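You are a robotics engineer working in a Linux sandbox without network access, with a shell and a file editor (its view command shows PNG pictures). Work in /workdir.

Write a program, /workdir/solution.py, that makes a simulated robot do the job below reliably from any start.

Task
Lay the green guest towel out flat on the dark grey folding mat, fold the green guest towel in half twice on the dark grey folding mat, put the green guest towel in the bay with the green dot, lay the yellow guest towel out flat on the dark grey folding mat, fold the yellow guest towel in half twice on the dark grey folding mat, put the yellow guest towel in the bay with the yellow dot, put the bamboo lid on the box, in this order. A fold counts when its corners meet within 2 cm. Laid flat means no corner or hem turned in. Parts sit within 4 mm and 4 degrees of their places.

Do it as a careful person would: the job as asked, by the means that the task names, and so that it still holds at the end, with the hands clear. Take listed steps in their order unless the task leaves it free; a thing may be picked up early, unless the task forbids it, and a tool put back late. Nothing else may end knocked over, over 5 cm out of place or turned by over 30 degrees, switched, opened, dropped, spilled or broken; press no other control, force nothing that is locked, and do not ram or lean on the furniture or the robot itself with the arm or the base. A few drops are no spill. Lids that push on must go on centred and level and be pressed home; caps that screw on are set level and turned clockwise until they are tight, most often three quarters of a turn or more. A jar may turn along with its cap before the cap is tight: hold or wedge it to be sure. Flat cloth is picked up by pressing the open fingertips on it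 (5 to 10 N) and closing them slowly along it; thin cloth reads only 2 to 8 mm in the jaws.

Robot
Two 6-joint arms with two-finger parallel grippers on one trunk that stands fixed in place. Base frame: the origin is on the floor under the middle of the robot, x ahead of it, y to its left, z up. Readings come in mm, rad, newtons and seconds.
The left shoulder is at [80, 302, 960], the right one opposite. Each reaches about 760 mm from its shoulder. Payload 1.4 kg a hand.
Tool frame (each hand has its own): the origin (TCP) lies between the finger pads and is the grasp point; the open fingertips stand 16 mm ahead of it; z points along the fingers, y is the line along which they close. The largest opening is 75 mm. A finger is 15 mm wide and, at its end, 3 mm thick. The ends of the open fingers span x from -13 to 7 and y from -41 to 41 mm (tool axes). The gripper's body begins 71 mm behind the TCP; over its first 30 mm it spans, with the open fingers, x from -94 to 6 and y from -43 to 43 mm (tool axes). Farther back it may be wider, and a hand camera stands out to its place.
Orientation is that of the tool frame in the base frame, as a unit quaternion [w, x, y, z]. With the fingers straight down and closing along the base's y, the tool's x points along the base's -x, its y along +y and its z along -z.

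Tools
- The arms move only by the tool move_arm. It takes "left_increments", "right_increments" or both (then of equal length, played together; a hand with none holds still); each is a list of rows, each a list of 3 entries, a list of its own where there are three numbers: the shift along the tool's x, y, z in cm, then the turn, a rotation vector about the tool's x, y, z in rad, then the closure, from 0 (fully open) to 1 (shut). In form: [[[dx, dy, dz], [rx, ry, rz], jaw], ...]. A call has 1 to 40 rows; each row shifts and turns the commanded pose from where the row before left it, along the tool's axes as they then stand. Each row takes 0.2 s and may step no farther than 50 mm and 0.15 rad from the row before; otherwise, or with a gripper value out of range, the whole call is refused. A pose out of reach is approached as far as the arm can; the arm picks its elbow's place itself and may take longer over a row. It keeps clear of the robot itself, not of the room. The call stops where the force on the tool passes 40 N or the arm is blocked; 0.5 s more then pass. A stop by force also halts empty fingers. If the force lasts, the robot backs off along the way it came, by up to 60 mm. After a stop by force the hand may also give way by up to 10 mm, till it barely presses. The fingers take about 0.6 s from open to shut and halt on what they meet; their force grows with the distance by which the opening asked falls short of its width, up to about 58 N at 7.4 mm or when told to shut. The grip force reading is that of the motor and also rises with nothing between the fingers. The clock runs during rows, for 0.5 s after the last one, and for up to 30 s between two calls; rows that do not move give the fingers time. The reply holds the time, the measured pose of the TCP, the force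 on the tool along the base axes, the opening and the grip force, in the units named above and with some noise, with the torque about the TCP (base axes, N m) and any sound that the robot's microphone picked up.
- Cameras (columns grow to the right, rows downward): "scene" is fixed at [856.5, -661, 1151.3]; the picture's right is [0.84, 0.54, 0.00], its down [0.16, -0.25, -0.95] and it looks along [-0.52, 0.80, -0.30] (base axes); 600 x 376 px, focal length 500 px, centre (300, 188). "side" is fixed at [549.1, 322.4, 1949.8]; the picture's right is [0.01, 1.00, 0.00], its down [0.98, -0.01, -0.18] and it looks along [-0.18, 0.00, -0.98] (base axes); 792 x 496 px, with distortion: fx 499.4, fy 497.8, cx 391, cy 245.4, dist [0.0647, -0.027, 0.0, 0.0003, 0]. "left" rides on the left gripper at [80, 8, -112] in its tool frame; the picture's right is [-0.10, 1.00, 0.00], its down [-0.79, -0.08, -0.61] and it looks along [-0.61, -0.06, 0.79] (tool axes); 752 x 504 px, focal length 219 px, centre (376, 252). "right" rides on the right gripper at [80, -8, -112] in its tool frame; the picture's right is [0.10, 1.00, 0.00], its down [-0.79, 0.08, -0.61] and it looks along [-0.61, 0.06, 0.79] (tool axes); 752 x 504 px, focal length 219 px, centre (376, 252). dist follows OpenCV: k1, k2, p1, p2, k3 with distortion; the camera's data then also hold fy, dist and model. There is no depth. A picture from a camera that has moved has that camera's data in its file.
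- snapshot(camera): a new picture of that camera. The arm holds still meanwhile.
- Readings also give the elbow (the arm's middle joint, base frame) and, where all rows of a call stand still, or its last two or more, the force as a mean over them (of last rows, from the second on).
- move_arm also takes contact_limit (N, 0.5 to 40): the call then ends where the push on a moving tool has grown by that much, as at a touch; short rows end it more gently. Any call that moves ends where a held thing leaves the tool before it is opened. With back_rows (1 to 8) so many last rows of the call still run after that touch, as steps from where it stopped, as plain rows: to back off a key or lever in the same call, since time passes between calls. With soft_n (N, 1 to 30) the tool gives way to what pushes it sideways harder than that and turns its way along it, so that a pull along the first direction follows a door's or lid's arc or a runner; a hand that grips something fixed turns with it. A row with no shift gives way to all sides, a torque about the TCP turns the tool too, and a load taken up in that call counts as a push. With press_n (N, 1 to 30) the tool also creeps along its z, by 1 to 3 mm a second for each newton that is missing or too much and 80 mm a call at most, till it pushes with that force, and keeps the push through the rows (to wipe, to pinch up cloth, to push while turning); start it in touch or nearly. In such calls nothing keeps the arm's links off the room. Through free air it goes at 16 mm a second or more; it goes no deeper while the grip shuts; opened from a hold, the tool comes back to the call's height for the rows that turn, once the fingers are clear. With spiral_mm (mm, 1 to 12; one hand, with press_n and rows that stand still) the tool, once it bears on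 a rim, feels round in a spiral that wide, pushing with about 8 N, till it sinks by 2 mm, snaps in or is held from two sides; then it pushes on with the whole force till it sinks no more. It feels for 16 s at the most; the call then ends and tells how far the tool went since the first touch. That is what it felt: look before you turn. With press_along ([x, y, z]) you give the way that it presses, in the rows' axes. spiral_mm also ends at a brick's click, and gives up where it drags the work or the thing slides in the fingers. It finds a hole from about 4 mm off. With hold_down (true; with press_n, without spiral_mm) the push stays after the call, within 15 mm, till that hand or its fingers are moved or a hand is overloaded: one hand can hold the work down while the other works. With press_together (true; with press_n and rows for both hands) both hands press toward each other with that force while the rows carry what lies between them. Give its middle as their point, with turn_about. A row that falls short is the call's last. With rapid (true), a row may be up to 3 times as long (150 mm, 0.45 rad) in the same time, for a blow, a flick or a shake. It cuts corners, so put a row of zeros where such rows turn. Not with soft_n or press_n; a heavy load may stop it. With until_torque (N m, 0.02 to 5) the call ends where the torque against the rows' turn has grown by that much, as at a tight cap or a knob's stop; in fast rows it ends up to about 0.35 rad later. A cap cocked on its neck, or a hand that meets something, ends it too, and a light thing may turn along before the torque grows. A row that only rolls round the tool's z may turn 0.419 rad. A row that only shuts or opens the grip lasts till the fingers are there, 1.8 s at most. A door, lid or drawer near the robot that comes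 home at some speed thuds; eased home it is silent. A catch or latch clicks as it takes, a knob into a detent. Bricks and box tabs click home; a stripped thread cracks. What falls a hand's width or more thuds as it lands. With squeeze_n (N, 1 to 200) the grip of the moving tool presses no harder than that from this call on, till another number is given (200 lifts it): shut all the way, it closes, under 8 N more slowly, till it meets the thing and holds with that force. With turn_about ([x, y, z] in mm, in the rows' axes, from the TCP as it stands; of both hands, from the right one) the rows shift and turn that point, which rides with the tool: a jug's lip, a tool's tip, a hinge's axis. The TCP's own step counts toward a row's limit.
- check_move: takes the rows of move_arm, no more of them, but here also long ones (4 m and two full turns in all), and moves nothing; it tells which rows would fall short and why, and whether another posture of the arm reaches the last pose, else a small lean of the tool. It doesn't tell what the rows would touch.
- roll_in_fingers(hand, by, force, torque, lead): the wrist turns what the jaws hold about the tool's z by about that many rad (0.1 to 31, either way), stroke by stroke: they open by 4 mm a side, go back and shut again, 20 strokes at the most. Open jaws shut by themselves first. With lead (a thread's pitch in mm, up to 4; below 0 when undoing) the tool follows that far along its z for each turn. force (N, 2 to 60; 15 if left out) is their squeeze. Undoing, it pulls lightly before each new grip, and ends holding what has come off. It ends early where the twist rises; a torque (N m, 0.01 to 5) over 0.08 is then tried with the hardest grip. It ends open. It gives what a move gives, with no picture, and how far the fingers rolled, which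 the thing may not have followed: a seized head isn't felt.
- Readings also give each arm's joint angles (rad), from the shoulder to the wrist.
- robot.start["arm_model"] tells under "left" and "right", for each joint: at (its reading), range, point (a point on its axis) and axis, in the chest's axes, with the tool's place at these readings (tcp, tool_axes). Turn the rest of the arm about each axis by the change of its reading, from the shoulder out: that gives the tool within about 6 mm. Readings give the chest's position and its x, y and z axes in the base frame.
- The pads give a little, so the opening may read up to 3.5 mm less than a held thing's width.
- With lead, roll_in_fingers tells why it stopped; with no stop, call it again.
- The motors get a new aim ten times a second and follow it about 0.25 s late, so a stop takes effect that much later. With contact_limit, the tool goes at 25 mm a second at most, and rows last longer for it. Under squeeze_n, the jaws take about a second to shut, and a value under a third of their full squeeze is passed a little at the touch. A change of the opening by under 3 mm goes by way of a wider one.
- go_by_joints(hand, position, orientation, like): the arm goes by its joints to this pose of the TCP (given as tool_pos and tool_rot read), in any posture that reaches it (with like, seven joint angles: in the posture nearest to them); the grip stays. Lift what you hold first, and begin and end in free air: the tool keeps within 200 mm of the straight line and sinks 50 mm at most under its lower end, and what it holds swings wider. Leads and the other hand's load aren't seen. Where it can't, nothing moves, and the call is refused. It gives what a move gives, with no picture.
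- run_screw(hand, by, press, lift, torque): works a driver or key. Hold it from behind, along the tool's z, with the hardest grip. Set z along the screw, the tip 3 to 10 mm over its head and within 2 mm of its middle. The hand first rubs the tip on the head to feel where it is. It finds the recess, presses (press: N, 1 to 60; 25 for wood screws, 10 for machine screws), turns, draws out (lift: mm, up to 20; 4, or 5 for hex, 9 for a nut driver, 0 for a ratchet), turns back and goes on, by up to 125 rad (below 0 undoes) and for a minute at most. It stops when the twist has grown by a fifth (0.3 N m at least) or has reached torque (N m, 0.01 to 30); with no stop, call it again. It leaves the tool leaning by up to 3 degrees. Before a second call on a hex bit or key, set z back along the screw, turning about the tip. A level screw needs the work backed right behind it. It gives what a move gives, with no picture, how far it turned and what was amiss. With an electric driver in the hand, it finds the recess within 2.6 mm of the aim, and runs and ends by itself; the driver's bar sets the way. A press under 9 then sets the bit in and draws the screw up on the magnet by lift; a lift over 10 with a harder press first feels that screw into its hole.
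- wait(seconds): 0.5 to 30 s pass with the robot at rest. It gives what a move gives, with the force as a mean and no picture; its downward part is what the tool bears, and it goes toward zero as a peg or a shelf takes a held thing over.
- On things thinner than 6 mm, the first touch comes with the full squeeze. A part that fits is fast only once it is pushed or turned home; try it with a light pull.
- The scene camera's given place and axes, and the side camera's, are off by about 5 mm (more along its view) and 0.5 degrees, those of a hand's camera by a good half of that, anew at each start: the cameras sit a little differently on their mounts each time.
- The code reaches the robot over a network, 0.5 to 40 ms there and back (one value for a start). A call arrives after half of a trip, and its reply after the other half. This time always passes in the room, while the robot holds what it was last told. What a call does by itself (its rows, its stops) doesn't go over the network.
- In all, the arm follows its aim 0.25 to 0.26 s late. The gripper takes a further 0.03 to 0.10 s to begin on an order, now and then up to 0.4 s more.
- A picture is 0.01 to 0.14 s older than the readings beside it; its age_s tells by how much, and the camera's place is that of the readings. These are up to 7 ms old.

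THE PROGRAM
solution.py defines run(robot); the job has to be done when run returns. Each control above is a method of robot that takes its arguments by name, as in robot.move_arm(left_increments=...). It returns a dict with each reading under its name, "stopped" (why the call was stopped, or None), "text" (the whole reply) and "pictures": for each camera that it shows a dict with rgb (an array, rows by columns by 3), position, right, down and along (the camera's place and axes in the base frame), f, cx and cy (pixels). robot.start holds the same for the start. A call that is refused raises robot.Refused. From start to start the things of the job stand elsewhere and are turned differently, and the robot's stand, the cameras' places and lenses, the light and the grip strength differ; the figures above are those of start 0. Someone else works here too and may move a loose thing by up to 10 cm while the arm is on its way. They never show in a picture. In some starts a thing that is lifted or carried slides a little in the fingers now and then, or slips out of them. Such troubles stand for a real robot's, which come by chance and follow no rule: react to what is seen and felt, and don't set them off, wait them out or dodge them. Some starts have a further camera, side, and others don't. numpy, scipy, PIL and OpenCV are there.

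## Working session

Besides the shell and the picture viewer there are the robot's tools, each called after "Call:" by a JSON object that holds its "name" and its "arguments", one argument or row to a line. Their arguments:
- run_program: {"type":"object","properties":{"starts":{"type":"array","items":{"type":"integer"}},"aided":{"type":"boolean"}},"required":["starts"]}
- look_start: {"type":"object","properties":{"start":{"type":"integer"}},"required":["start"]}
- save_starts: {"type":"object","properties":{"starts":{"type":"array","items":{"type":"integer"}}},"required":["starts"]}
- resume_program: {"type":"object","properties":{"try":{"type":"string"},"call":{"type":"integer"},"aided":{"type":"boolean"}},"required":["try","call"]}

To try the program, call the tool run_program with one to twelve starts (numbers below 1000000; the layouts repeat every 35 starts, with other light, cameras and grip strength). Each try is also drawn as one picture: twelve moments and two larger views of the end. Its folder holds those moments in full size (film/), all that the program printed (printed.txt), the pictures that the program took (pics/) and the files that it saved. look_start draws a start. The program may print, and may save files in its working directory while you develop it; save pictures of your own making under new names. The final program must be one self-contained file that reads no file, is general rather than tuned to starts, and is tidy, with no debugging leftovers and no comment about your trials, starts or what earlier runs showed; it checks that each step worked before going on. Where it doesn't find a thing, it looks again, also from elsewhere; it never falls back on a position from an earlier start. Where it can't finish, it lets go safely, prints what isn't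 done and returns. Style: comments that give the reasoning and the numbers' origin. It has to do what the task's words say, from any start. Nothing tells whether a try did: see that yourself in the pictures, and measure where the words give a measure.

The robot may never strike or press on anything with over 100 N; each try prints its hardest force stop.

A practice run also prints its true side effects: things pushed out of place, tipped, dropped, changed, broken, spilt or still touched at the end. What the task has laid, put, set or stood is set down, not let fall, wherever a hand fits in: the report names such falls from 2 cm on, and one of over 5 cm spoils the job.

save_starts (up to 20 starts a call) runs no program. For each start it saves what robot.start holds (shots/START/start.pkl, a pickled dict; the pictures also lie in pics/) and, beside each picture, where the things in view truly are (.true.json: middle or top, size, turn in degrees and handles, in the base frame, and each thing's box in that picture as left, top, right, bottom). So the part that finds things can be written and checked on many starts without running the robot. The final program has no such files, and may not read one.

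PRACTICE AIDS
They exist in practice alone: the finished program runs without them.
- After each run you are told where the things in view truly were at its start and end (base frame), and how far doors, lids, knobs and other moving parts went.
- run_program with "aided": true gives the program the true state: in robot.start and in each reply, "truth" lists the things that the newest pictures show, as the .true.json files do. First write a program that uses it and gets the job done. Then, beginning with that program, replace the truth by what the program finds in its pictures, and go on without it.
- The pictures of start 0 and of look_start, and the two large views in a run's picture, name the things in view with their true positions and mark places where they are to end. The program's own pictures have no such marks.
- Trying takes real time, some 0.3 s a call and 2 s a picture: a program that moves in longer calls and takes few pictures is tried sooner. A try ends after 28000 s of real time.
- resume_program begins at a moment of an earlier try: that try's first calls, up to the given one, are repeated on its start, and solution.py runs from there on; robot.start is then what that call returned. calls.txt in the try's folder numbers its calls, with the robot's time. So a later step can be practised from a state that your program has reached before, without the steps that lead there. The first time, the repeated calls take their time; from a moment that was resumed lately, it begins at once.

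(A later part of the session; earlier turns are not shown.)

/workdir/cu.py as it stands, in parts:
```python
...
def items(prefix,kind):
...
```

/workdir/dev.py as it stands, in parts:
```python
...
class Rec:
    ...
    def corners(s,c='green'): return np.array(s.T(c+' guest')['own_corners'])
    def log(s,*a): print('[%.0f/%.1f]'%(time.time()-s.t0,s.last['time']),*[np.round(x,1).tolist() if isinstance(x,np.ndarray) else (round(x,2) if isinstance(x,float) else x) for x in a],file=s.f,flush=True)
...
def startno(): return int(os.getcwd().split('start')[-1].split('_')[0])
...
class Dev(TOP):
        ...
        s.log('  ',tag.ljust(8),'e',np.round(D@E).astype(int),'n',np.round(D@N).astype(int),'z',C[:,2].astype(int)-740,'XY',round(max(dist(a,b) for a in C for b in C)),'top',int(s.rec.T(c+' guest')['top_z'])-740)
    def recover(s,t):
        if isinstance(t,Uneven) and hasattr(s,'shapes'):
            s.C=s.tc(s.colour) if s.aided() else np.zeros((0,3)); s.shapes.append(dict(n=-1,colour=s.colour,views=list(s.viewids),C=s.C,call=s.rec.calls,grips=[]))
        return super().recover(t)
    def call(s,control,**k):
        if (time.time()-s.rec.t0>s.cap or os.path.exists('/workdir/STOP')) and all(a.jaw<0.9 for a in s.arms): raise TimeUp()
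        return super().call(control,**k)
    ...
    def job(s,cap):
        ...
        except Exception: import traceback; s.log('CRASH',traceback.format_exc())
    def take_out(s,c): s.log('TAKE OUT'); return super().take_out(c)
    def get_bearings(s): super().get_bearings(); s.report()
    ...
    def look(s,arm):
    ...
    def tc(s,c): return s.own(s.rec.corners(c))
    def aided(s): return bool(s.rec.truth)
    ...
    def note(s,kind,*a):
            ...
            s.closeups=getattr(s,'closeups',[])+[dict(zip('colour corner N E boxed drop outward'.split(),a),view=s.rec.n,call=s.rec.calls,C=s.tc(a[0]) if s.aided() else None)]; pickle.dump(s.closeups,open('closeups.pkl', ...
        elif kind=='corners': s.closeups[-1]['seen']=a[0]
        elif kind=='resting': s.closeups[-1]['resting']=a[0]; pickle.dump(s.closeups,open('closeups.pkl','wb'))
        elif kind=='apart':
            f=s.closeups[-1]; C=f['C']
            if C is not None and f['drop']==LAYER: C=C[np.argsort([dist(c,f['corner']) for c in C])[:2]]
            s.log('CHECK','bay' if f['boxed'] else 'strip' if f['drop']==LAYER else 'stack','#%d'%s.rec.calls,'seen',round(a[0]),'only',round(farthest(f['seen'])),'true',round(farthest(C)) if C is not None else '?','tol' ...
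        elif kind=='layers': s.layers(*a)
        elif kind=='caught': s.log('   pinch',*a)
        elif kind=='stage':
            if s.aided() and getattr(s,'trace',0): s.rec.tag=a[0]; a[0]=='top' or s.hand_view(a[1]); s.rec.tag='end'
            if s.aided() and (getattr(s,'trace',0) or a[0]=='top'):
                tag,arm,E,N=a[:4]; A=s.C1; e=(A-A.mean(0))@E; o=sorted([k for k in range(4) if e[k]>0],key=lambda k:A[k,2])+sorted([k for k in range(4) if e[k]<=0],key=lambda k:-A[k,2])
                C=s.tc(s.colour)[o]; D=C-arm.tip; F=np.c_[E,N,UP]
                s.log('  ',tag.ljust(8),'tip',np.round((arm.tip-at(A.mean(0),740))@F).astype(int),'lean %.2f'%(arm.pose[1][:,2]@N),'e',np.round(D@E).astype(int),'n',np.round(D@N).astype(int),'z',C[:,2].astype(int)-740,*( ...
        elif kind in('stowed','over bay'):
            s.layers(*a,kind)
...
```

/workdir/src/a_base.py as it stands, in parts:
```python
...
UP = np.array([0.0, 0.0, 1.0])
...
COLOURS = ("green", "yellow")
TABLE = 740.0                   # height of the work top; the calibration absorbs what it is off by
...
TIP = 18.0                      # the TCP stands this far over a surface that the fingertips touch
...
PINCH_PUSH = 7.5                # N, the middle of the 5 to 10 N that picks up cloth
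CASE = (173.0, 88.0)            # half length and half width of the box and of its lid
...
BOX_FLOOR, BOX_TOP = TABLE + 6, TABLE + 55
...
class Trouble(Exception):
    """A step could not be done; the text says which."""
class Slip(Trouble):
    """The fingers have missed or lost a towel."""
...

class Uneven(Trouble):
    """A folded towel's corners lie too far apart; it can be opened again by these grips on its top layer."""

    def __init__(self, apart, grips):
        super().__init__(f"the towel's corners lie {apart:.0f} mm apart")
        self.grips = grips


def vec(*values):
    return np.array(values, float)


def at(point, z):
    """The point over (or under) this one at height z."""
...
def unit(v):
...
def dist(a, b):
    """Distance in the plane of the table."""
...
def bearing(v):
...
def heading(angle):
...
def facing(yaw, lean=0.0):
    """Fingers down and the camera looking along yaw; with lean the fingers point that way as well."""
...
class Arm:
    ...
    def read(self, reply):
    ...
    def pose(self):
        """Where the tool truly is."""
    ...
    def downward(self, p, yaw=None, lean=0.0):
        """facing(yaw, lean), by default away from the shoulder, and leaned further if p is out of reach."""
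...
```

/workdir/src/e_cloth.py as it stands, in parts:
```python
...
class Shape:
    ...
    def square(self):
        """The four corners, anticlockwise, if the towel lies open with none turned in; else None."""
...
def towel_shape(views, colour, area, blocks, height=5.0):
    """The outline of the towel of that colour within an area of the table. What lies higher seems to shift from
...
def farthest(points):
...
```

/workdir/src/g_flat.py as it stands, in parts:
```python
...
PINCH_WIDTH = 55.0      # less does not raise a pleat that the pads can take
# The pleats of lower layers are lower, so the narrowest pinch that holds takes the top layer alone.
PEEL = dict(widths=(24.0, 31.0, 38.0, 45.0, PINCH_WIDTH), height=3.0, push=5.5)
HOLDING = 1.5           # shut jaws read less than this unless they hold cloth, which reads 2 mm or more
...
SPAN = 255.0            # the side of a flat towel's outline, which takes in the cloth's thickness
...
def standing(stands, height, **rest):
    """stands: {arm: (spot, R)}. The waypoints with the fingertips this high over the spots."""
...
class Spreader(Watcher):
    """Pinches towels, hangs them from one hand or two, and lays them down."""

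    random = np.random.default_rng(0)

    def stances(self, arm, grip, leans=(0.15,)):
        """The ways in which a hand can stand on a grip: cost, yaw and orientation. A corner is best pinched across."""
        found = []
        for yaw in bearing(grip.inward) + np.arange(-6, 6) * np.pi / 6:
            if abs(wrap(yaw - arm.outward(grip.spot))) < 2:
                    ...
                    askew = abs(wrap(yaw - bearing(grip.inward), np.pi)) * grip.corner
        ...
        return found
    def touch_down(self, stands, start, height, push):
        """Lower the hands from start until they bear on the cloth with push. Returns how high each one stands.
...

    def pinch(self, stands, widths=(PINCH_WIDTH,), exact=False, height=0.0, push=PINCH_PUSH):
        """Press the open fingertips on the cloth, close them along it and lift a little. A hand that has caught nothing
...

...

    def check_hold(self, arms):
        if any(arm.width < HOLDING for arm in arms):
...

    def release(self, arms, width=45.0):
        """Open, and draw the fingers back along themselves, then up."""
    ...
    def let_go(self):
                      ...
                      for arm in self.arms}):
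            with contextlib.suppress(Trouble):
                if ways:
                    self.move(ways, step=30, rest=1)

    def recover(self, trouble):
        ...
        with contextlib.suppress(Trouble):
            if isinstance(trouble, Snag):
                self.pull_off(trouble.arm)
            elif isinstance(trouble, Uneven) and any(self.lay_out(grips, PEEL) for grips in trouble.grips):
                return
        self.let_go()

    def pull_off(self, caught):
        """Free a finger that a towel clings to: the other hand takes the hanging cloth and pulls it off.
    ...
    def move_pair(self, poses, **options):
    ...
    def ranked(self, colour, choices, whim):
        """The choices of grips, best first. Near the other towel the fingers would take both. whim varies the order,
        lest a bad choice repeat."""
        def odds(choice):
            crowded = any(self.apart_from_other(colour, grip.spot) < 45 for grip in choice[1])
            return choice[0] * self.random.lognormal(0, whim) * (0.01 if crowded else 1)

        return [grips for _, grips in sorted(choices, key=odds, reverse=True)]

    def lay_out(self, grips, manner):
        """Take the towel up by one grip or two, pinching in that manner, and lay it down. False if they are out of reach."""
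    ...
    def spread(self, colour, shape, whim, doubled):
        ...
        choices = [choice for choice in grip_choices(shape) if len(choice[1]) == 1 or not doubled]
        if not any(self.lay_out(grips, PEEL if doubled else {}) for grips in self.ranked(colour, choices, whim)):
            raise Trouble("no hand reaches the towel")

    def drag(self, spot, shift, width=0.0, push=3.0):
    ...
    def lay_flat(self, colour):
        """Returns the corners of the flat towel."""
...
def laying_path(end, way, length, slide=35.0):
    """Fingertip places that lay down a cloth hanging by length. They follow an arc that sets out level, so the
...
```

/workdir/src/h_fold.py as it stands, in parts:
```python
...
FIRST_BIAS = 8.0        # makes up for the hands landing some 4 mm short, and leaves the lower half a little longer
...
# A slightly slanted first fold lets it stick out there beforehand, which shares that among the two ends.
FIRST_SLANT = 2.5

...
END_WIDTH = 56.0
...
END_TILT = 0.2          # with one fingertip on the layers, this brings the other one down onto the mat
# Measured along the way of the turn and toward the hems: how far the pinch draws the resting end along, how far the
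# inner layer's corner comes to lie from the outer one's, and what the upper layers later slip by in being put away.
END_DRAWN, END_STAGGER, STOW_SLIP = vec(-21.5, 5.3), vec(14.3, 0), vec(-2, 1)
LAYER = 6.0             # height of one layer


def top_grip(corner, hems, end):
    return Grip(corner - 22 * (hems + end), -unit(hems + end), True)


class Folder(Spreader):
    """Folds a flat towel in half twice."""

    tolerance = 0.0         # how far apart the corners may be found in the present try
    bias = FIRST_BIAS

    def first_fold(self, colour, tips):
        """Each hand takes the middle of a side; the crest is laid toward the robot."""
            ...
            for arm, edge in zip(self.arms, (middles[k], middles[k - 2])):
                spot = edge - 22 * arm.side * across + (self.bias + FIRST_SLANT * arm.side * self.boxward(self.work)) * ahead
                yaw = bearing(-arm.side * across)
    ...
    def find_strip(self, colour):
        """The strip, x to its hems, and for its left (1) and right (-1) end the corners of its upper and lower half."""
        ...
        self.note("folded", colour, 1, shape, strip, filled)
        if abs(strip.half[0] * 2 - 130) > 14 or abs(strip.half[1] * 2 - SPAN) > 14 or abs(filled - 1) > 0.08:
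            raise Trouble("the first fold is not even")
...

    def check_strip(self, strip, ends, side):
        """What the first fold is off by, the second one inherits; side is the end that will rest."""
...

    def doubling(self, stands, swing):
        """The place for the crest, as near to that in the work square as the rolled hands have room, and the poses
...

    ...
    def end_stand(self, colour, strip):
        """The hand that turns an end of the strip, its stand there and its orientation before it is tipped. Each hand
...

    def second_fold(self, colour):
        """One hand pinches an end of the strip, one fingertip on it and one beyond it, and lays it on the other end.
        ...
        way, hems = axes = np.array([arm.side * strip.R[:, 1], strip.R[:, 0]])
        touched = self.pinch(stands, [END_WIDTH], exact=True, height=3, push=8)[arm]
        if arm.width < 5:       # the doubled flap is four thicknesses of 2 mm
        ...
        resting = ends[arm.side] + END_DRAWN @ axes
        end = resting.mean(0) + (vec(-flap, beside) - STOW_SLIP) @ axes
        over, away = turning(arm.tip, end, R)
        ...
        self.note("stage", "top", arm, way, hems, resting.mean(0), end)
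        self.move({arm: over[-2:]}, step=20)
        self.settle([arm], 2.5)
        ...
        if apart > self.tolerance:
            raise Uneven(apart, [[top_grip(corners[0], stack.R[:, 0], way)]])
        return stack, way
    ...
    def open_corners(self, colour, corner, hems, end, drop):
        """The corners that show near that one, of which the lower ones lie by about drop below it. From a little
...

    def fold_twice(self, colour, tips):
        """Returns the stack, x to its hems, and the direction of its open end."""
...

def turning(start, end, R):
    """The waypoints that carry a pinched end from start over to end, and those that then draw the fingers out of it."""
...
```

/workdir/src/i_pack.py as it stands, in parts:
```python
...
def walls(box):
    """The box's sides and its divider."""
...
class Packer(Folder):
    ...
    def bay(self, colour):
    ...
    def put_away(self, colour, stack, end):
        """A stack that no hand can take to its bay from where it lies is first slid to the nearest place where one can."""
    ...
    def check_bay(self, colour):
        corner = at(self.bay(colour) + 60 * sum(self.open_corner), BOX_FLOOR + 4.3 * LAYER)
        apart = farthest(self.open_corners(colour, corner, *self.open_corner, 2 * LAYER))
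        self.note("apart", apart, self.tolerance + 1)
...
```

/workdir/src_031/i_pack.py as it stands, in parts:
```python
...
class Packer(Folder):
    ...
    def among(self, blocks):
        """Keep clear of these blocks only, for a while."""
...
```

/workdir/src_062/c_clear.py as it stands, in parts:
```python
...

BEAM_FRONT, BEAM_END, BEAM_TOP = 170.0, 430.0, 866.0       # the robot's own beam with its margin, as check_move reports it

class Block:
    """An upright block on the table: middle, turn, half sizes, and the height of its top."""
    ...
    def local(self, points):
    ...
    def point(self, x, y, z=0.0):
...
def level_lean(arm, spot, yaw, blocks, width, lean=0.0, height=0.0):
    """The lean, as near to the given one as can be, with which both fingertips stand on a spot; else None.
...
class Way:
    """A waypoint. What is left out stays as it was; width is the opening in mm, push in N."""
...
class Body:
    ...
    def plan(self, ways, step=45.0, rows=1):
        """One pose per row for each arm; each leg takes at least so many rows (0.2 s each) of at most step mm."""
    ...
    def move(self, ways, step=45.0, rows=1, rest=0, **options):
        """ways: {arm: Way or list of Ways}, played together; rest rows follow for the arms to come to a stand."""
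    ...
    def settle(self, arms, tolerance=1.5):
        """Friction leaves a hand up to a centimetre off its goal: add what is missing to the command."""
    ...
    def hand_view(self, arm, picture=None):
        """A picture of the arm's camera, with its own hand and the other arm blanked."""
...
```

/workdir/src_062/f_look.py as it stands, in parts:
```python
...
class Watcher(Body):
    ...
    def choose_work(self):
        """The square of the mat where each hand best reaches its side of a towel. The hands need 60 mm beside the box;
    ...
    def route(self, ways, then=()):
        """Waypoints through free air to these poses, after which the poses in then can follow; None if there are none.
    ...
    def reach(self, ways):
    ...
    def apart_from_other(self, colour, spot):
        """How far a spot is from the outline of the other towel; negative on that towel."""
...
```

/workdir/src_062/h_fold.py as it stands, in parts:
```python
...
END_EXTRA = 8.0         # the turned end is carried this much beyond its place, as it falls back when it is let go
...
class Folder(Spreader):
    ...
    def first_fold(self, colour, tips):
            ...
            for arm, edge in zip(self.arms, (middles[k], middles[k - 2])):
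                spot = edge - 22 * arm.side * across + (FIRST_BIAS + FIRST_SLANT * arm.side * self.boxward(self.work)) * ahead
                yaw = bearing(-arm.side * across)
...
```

```bash
cd /workdir && cp -r src src_063 && python - <<'EOF'
def sub(f,a,b,n=1):
    s=open(f).read(); assert s.count(a)>=1,(f,a); assert n==0 or s.count(a)==n,(f,a,s.count(a)); open(f,'w').write(s.replace(a,b))
def cut(f,a,b,new):
    s=open(f).read(); i=s.index(a); j=s.index(b,i); open(f,'w').write(s[:i]+new+s[j:])
cut('src/a_base.py','class Uneven(','def vec(','''class Uneven(Trouble):
    """The corners of a towel that is folded twice lie too far apart: the top one, and the ways to its hems and open end."""

    def __init__(self, apart, corner, hems, end):
        super().__init__(f"the towel's corners lie {apart:.0f} mm apart")
        self.place = corner, hems, end


''')
sub('src/c_clear.py','= 170.0, 430.0, 866.0 ','= 178.0, 430.0, 866.0 ')
f='src/g_flat.py'
sub(f,'''            elif isinstance(trouble, Uneven) and any(self.lay_out(grips, PEEL) for grips in trouble.grips):
                return
''','')
sub(f,'''        with contextlib.suppress(Trouble):
            if isinstance(trouble, Snag):
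                self.pull_off(trouble.arm)
''','''        if isinstance(trouble, Snag):
            with contextlib.suppress(Trouble):
                self.pull_off(trouble.arm)
''')
cut(f,'    def pinch(self, stands','    def check_hold(self','''    def pinch(self, stands, widths=(PINCH_WIDTH,), exact=False, height=0.0, push=PINCH_PUSH, least=HOLDING):
        """Press the open fingertips on the cloth, close them along it and lift a little. A hand that has caught less
        than least tries again with the next of the widths. Returns where they touched."""
        def over(rise, **rest):
            return {arm: standing(empty, levels[arm] + rise, **rest)[arm] for arm in empty}

        self.reach(standing(stands, height + 70, width=widths[0]))
        for arm in stands:
            self.look(arm)          # calibrates the arm in this very posture
        start, empty, touched = height + (16 if exact else 30), stands, {}
        for width in widths:
            self.insist(standing(empty, start, width=width), step=30)
            self.settle(empty, 1.0 if exact else 4.0)
            levels = self.touch_down(empty, start, height, push)
            touched.update({arm: arm.tip for arm in empty})
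            # A row that moves a little lasts 0.2 s; one that only shuts would wait for the fingers.
            self.insist(over(-0.3, width=0, push=push), over(0, width=0, push=push / 2), rows=6, rest=1)
            self.insist(over(12, push=0), rows=2)
            self.note("caught", width, [(arm.name[0], arm.width) for arm in empty])
            empty = {arm: stand for arm, stand in empty.items() if arm.width < least}
            if not empty:
                return touched
        raise Slip("the fingers have not caught the towel")

    def insist(self, ways, instead=None, **options):
        """Move; cloth that shifts between the fingers can end a call, which is then made once more."""
        try:
            self.move(ways, **options)
        except Trouble as trouble:
            self.note("closing", str(trouble))
            self.move(instead or ways, **options)

''')
sub(f,'PEEL = dict(widths=(24.0, 31.0, 38.0, 45.0, PINCH_WIDTH)','PEEL = dict(widths=(32.0, 39.0, 46.0, PINCH_WIDTH)')
sub(f,'''            crowded = any(self.apart_from_other(colour, grip.spot) < 45 for grip in choice[1])
            return choice[0] * self.random.lognormal(0, whim) * (0.01 if crowded else 1)
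''','''            crowded = any(self.apart_from_other(colour, grip.spot) < 45 for grip in choice[1])
            again = sum(all(any(dist(grip.spot, old.spot) < 10 for old in grips) for grip in choice[1]) and len(grips) == len(choice[1])
                        for grips in self.failed)
            return choice[0] * self.random.lognormal(0, whim) * 0.01 ** (crowded + again)
''')
sub(f,'''        """The choices of grips, best first. Near the other towel the fingers would take both. whim varies the order,
        lest a bad choice repeat."""''','''        """The choices of grips, best first. Near the other towel the fingers would take both, and what has just failed
        would fail again. whim varies the order, lest a round that leads nowhere repeat."""''')
sub(f,'''    random = np.random.default_rng(0)
''','''    random = np.random.default_rng(0)
    failed = ()         # the grips tried since a towel was last laid down
''')
sub(f,'''        if not any(self.lay_out(grips, PEEL if doubled else {}) for grips in self.ranked(colour, choices, whim)):
            raise Trouble("no hand reaches the towel")
''','''        for grips in self.ranked(colour, choices, whim):
            self.failed = (*self.failed, grips)
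            if self.lay_out(grips, PEEL if doubled else {}):
                self.failed = ()
                return
        raise Trouble("no hand reaches the towel")
''')
f='src/h_fold.py'
cut(f,'# Measured along the way of the turn','LAYER = 6.0','''END_EXTRA = 7.5         # the turned end is carried this much beyond its place, as it falls back when it is let go
# Measured along the way of the turn and toward the hems: how far the pinch draws the resting end along, and how far
# the inner layer's corner comes to lie from the outer one's.
END_DRAWN, END_STAGGER = vec(-21.5, 5.3), vec(17, 0)
UPPER_PLACE = vec(8, -2)
UPPER_PATH = ((40, 78), (24, 60), (10, 40), (2, 20), (0, 10))
''')
cut(f,'def top_grip(','class Folder','')
sub(f,'''    bias = FIRST_BIAS
''','''    upper_width = 36.0
''')
sub(f,'(self.bias + FIRST_SLANT','(FIRST_BIAS + FIRST_SLANT')
sub(f,'FIRST_SLANT = 2.5','FIRST_SLANT = 3.5')
sub(f,'abs(strip.half[0] * 2 - 130) > 14 or abs(strip.half[1] * 2 - SPAN) > 14 or abs(filled - 1) > 0.08','abs(strip.half[0] * 2 - 135) > 20 or abs(strip.half[1] * 2 - 258) > 20 or abs(filled - 1) > 0.1')
cut(f,'    def check_strip(','    def doubling(','''    def unevenness(self, strip, ends, side):
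        """How far apart the two corners of either end will lie after the second fold; side is the end that will rest."""
        resting, turned = ((upper - lower) @ np.c_[side * strip.R[:, 1], strip.R[:, 0]] for upper, lower in (ends[side], ends[-side]))
        apart = max(np.linalg.norm(resting), np.linalg.norm(END_STAGGER + turned * (-0.8, 0.8)))     # the layers slip as they turn
        self.note("strip", resting, turned, apart)
        return apart

    def true_up(self, colour, strip, ends, side):
        """Both hands take the upper half by its corners, lift it off the lower one and lay it down where it belongs."""
        hems, left, width = strip.R[:, 0], strip.R[:, 1], self.upper_width
        stands = {}
        for arm in self.arms:
            spot, yaw = ends[arm.side][0] - (width / 2 + 9) * hems - 20 * arm.side * left, strip.yaw - arm.side * np.pi / 2
            lean = level_lean(arm, spot, yaw, self.blocks, width, 0.3)
            if lean is None:
                raise Trouble("the hands do not reach the strip's corners")
            stands[arm] = spot, facing(yaw, lean)

        def arc(spots):
            return [standing({arm: (spots[arm] - short * hems, R) for arm, (_, R) in stands.items()}, height) for short, height in UPPER_PATH]

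        touched = self.pinch(stands, [width], exact=True, height=3, push=6)
        if max(arm.width for arm in self.arms) > 5.8:
            raise Slip("both halves are in the fingers")
        self.move_pair(arc(touched)[2::-1], step=20, rest=1)
        self.check_hold(self.arms)
        shifts = {}
        for arm in self.arms:
            upper, lower = ends[arm.side]
            lower = self.outer_corner(colour, self.look(arm), lower + 10 * hems, hems + arm.side * left, 1)
            shifts[arm] = lower + UPPER_PLACE @ (side * left, hems) - upper
        along = np.mean(list(shifts.values()), 0) @ left
        # The inner fingertip has gone toward the hem by half of what the jaws have closed.
        poses = arc({arm: touched[arm] + along * left + (shift @ hems - (width - arm.width) / 2) * hems for arm, shift in shifts.items()})
        self.note("upper", strip, ends, touched, shifts, side)
        self.move_pair(poses[:-1], step=20)
        self.settle(self.arms, 2.0)
        self.move_pair(poses[-1:])
        self.note("upper laid", strip)
        self.release(self.arms, 30)

    def outer_corner(self, colour, view, near, outward, layers):
        """The corner of the towel's outline that points outward near that place; the place itself if none is seen."""
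        with contextlib.suppress(Trouble):
            shape = towel_shape([view], colour, Block(near, self.work.yaw, (130, 130), TABLE), self.blocks, 5 * layers)
            for corner in shape.corners:
                if dist(corner.tip, near) < 25 and corner.inward @ unit(outward) < -0.85 and not corner.hidden:
                    return corner.tip
        return near

''')
cut(f,'    def second_fold(','        touched = self.pinch(stands, [END_WIDTH]','''    def second_fold(self, colour, strip, ends, arm, stands, R):
        """One hand pinches an end of the strip, one fingertip on it and one beyond it, and lays it on the other end.
        Returns the stack, x to its hems, and the direction of its open end."""
        way, hems = axes = np.array([arm.side * strip.R[:, 1], strip.R[:, 0]])
''')
cut(f,'        end = resting.mean(0) + (vec(-flap','        self.move({arm: over[-2:]}','''        # The more the hand leans, the farther short of the hems the flap falls.
        offset = vec(END_EXTRA - flap, beside + 20 * (R[:, 2] @ hems - 0.3)) @ axes
        start = arm.tip
        self.move({arm: turning(start, resting.mean(0) + offset, R)[0][:-2]}, step=20, rest=1)
        outer = max(resting, key=lambda tip: tip @ way)
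        resting = resting + ((self.outer_corner(colour, self.look(arm), outer, way + hems, 2) - outer) @ way) * way
        over, away = turning(start, resting.mean(0) + offset, R)
        self.note("stage", "top", arm, way, hems, resting.mean(0), outer)
''')
sub(f,'raise Uneven(apart, [[top_grip(corners[0], stack.R[:, 0], way)]])','raise Uneven(apart, corners[0], stack.R[:, 0], way)')
cut(f,'    def fold_twice(','def turning(','''    def unfold(self, colour, corner, hems, end, floor=0.0):
        """Undo the second fold: pinch the two upper layers at the open end, lift the strip and lay it across the work square."""
        spot, left = corner - 58 * hems - 34 * end, self.work.R[:, 1]
        options = []
        for arm, yaw in itertools.product(self.arms, (bearing(hems), bearing(-hems))):
            lean = level_lean(arm, spot, yaw, self.blocks, UNFOLD_WIDTHS[-1], 0.1, floor + 8)
            if lean is not None:
                options.append((abs(lean) + dist(self.work.p + 100 * np.sign(np.cross(hems, end)[2]) * left, arm.foot) / 100, arm, yaw, lean))
        for _, arm, yaw, lean in sorted(options, key=lambda option: option[0]):
            with contextlib.suppress(Trouble):
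                way, laid = np.sign(np.cross(hems, end)[2]) * left, yaw + self.work.yaw - bearing(hems)
                stands = {arm: (spot, facing(yaw, lean))}
                middle = self.work.point(-15, 0)
                path = [standing(stands, floor + 120, width=0, push=0)[arm]] + [
                    Way(p + TIP * UP, arm.downward(p + TIP * UP, laid, lean))
                    for p in [at(spot, TABLE + 290)] * (floor > 0) + laying_path(middle + 80 * way, way, 225, slide=20)]
                if self.route(standing(stands, floor + 70, width=PINCH_WIDTH), [standing(stands, floor + 8, push=PINCH_PUSH)] + [{arm: pose} for pose in path]):
                    break
        else:
            raise Trouble("no hand reaches the folded towel")
        self.pinch(stands, UNFOLD_WIDTHS, height=floor + 6, least=5.5)
        self.places[colour] = middle
        self.move({arm: path}, step=30)
        self.check_hold([arm])
        self.release([arm])


''')
sub(f,'LAYER = 6.0 ','UNFOLD_WIDTHS = (48.0, 55.0, 62.0)\nLAYER = 6.0 ')
f='src/i_pack.py'
cut(f,'        apart = farthest(self.open_corners(colour, corner, *self.open_corner','    def take_out','''        corners = self.open_corners(colour, corner, *self.open_corner, 2 * LAYER)
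        self.note("apart", farthest(corners), self.tolerance + 3)
        if farthest(corners) > self.tolerance + 3:
            raise Uneven(farthest(corners), corners[0], *self.open_corner)

''')
s=open('dev.py').read()
a=s.index("    def recover(s,t):"); b=s.index("    def call(s,control")
s=s[:a]+'''    def outer_corner(s,c,view,near,out,layers):
        r=super().outer_corner(c,view,near,out,layers)
        if layers==1 and s.aided():
            C=s.tc(c); t=min(C,key=lambda q:dist(q,near)+2*q[2]); s.log('   lower seen-true',(r-t)[:2],'near-true',(near-t)[:2],'z',t[2]-740)
            s.lowers=getattr(s,'lowers',[])+[dict(view=s.rec.n,call=s.rec.calls,near=near,out=out,true=t,colour=c)]; pickle.dump(s.lowers,open('lowers.pkl','wb'))
            if getattr(s,'cheat',0): return t
        return r
    def pairs(s,strip,tag):
        if not s.aided(): return
        C=strip.local(s.tc(s.colour)); o=[sorted([q for q in C if q[1]*k>0],key=lambda q:-q[2]) for k in(1,-1)]
        if all(len(x)==2 for x in o): s.log('  ',tag,'L',(o[0][0]-o[0][1])[[1,0,2]].round().astype(int),'R',(o[1][0]-o[1][1])[[1,0,2]].round().astype(int),'low',*[x[1][[1,0]].round().astype(int) for x in o])
    def exp(s,cap):
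        s.cap=cap; c='green'; s.cheat=1; rnd=np.random.default_rng(startno()); n=startno()
        try:
            s.get_bearings(); s.waiting='yellow'; s.work=s.choose_work(); s.tolerance=99; doubled=False
            while 1:
                try:
                    if not doubled: s.first_fold(c,s.lay_flat(c))
                    done=int(doubled); doubled=False
                    for k in range(5):
                        strip,ends=s.find_strip(c); s.pairs(strip,'PAIRS'); plan=s.end_stand(c,strip); s.unevenness(strip,ends,plan[0].side)
                        if done>=2-(n%3==0): break
                        s.upper_width=float(rnd.choice([32,36,40])); UPPER_PLACE[:]=rnd.choice([4,8,12]),rnd.choice([-6,-2]); s.log('TRUEUP',s.upper_width,UPPER_PLACE*(plan[0].side,1))
                        try: s.true_up(c,strip,ends,plan[0].side); done+=1
                        except Slip as t: s.recover(t)
                    stack,way=s.second_fold(c,strip,ends,*plan); n+=1
                    if n%2:
                        s.put_away(c,stack,way); s.check_bay(c); s.log('UNFOLD bay')
                        with s.among(walls(s.box)): s.unfold(c,s.closeups[-1]['seen'][0],*s.open_corner,6)
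                    else: s.log('UNFOLD mat'); s.unfold(c,s.closeups[-1]['seen'][0],stack.R[:,0],way)
                    doubled=True
                except Lost as t: s.log('LOST'); return
                except Trouble as t: s.recover(t)
        except TimeUp: s.log('time up')
        except Exception: import traceback; s.log('CRASH',traceback.format_exc())
'''+s[b:]
s=s.replace("        elif kind=='caught':","        elif kind=='upper': s.pairs(a[0],'held'); s.log('   shifts',*[a[0].local(a[0].p+x)[[1,0]] for x in a[3].values()])\n        elif kind=='upper laid': s.hand_view(s.left); s.pairs(a[0],'laid'); s.log('   miss',*[a[0].local(a[0].p+x.pose[0]-x.goal[0])[[1,0,2]] for x in s.arms])\n        elif kind=='caught':")
open('dev.py','w').write(s)
EOF
cat > t12.py <<'EOF'
from mock import *
import sys
from multiprocessing import Pool
def one(n):
  j=job(n); out=[]; j.robot.hold=4
  if j.box.local(j.mat.point(-100,0))[0]>0: j.box=Block(j.box.p,j.box.yaw+np.pi,CASE,BOX_TOP)
  for col in COLOURS:
    j.waiting='yellow' if col=='green' else None; j.work=j.choose_work(); r='%s w%s'%(col[0],j.mat.local(j.work.p)[:2].round().astype(int).tolist())
    N,E=heading(j.work.yaw),heading(j.work.yaw+np.pi/2); j.robot.hold=4; j.outer_corner=lambda c,v,near,*a:near
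    try: j.first_fold(col,np.array([j.work.point(127*x,127*y) for x,y in((1,1),(-1,1),(-1,-1),(1,-1))]))
    except Trouble as t: r+=' F1:'+str(t)
    strip=Block(j.places.get(col,j.work.p),j.work.yaw,(64,127),TABLE); r+=' s%s'%strip.p[:2].astype(int).tolist()
    ends={s:np.array([strip.point(60,127*s,12),strip.point(66,127*s,12)]) for s in(1,-1)}
    j.tolerance=17; notes=[]; j.note=lambda *a:notes.append(a)
    try: j.true_up(col,strip,ends,1); r+=' up %.2f %.2f'%tuple(np.arccos(-a.goal[1][2,2]) for a in j.arms)
    except Trouble as t: r+=' '+str(t)
    j.robot.hold=8; stack=Block(strip.p+37*E,strip.yaw,(65,65),TABLE); j.find_stack=lambda c,y,w:(stack,w); notes.clear()
    j.open_corners=lambda c,corner,*a:np.array([corner,corner+30*N])
    try: j.second_fold(col,strip,ends,*j.end_stand(col,strip))
    except Uneven as t:
        r+=' '+[a[1].name for a in notes if a[0]=='end'][0]
        try: j.unfold(col,*t.place); r+=' unfold '+notes[-1][2][0][0]
        except Trouble as t: r+=' '+str(t)
    except Trouble as t: r+=' '+str(t)
    with j.among(walls(j.box)):
        try: j.unfold(col,j.bay(col)+60*(N+E),N,E,6); r+=' bay '+notes[-1][2][0][0]
        except Trouble as t: r+=' '+str(t)
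    out.append(r.ljust(68))
  return ' '.join([str(n).ljust(3),str(j.mat.p[:2].astype(int)),*out])
with Pool(2) as P: print('\n'.join(P.map(one,map(int,sys.argv[1:]))))
EOF
time python t12.py 1 2 9 14 20 25 11 7 15 16 10
```

```text
1   [465 -95] g w[-40, 85] s[437, -10] up 0.30 0.30 left unfold l bay l            y w[-40, 85] s[437, -10] up 0.30 0.30 left unfold l bay l           
2   [415   5] g w[10, 85] s[457, 60] up 0.30 0.30 left unfold l bay l              y w[10, -5] s[437, 0] up 0.30 0.30 left unfold l bay l              
9   [ 415 -145] g w[10, 85] s[447, -40] up 0.30 0.30 left unfold l bay l             y w[10, 85] s[447, -40] up 0.30 0.30 left unfold l bay l            
14  [365   5] g w[40, 85] s[457, 60] up 0.30 0.30 left unfold l bay l              y w[40, -5] s[437, 0] up 0.30 0.30 left unfold l bay l              
20  [515 -95] g w[-40, 85] s[437, -10] up 0.30 0.30 left unfold l bay l            y w[-40, 85] s[437, -10] up 0.30 0.30 left unfold l bay l           
25  [465   5] g w[-40, 85] s[457, 60] up 0.30 0.30 left unfold l bay l             y w[-40, -5] s[437, 0] up 0.30 0.30 left unfold l bay l             
11  [ 365 -145] g w[40, 85] s[447, -40] up 0.30 0.30 left unfold l bay l             y w[40, 85] s[447, -40] up 0.30 0.30 left unfold l bay l            
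7   [465   5] g w[-40, 85] s[457, 60] up 0.30 0.30 left unfold l bay l             y w[-40, -5] s[437, 0] up 0.30 0.30 left unfold l bay l             
15  [365 -45] g w[40, 85] s[437, 40] up 0.30 0.30 left unfold l bay l              y w[40, 45] s[437, 0] up 0.30 0.30 left unfold l bay l              
16  [ 465 -145] g w[-40, 85] s[447, -40] up 0.30 0.30 left unfold l bay l            y w[-40, 85] s[447, -40] up 0.30 0.30 left unfold l bay l           
10  [365 -95] g w[40, 85] s[437, -10] up 0.30 0.30 left unfold l bay l             y w[40, 85] s[437, -10] up 0.30 0.30 left unfold l bay l            
real	0m26.682s
user	0m48.368s
sys	0m0.158s
```

```bash
cd /workdir && ls && wc -l src/*.py dev.py && cat solution.py && cat watch.sh
```

```text
__pycache__
aft.py
aft2.py
build.py
cl.pkl
cl.py
cl2.pkl
cl2.py
cl3.py
cu.py
cz.py
cz1.py
det.py
dev.py
dist.py
errfit.py
ev.sh
ex2.py
ex3.py
ex4.py
ex5.py
ex6.py
f1m.py
f1r.py
f1s.py
f1stat.py
f2.py
f2s.py
f2v.py
first.py
hue.py
kin.py
loc.py
mc.py
mc2.py
mock.py
mont.py
pics
pix.py
pk.py
pk2.py
pv.sh
raw.py
rg.py
rk.pkl
rk.py
rkch.pkl
rounds.py
runs
sa.pkl
sa.py
seq.py
shots
show.py
sol_060.py
solution.py
src
src_031
src_050
src_061
src_062
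src_063
start0
story.py
summ.py
sw.py
t1.py
t10.py
t11.py
t12.py
t2.py
t3.py
t4.py
t5.py
t6.py
t7.py
t8.py
t9.py
t_mat.py
top.py
tv.py
view
vis.py
watch.sh
   255 src/a_base.py
   205 src/b_cam.py
   235 src/c_clear.py
   123 src/d_find.py
   226 src/e_cloth.py
   217 src/f_look.py
   449 src/g_flat.py
   278 src/h_fold.py
   278 src/i_pack.py
    56 src/j_job.py
   178 dev.py
  2500 total
import sys; sys.path.insert(0,'/workdir')
from dev import *
def run(robot): Dev(robot).job(1800)
#!/bin/bash
# stop the batch once three tries have crashed
for i in $(seq 1 700); do sleep 10; n=$(grep -l CRASH /workdir/runs/$1*/log.txt 2>/dev/null | wc -l); if [ $n -ge 3 ]; then touch /workdir/STOP; exit; fi; done
```

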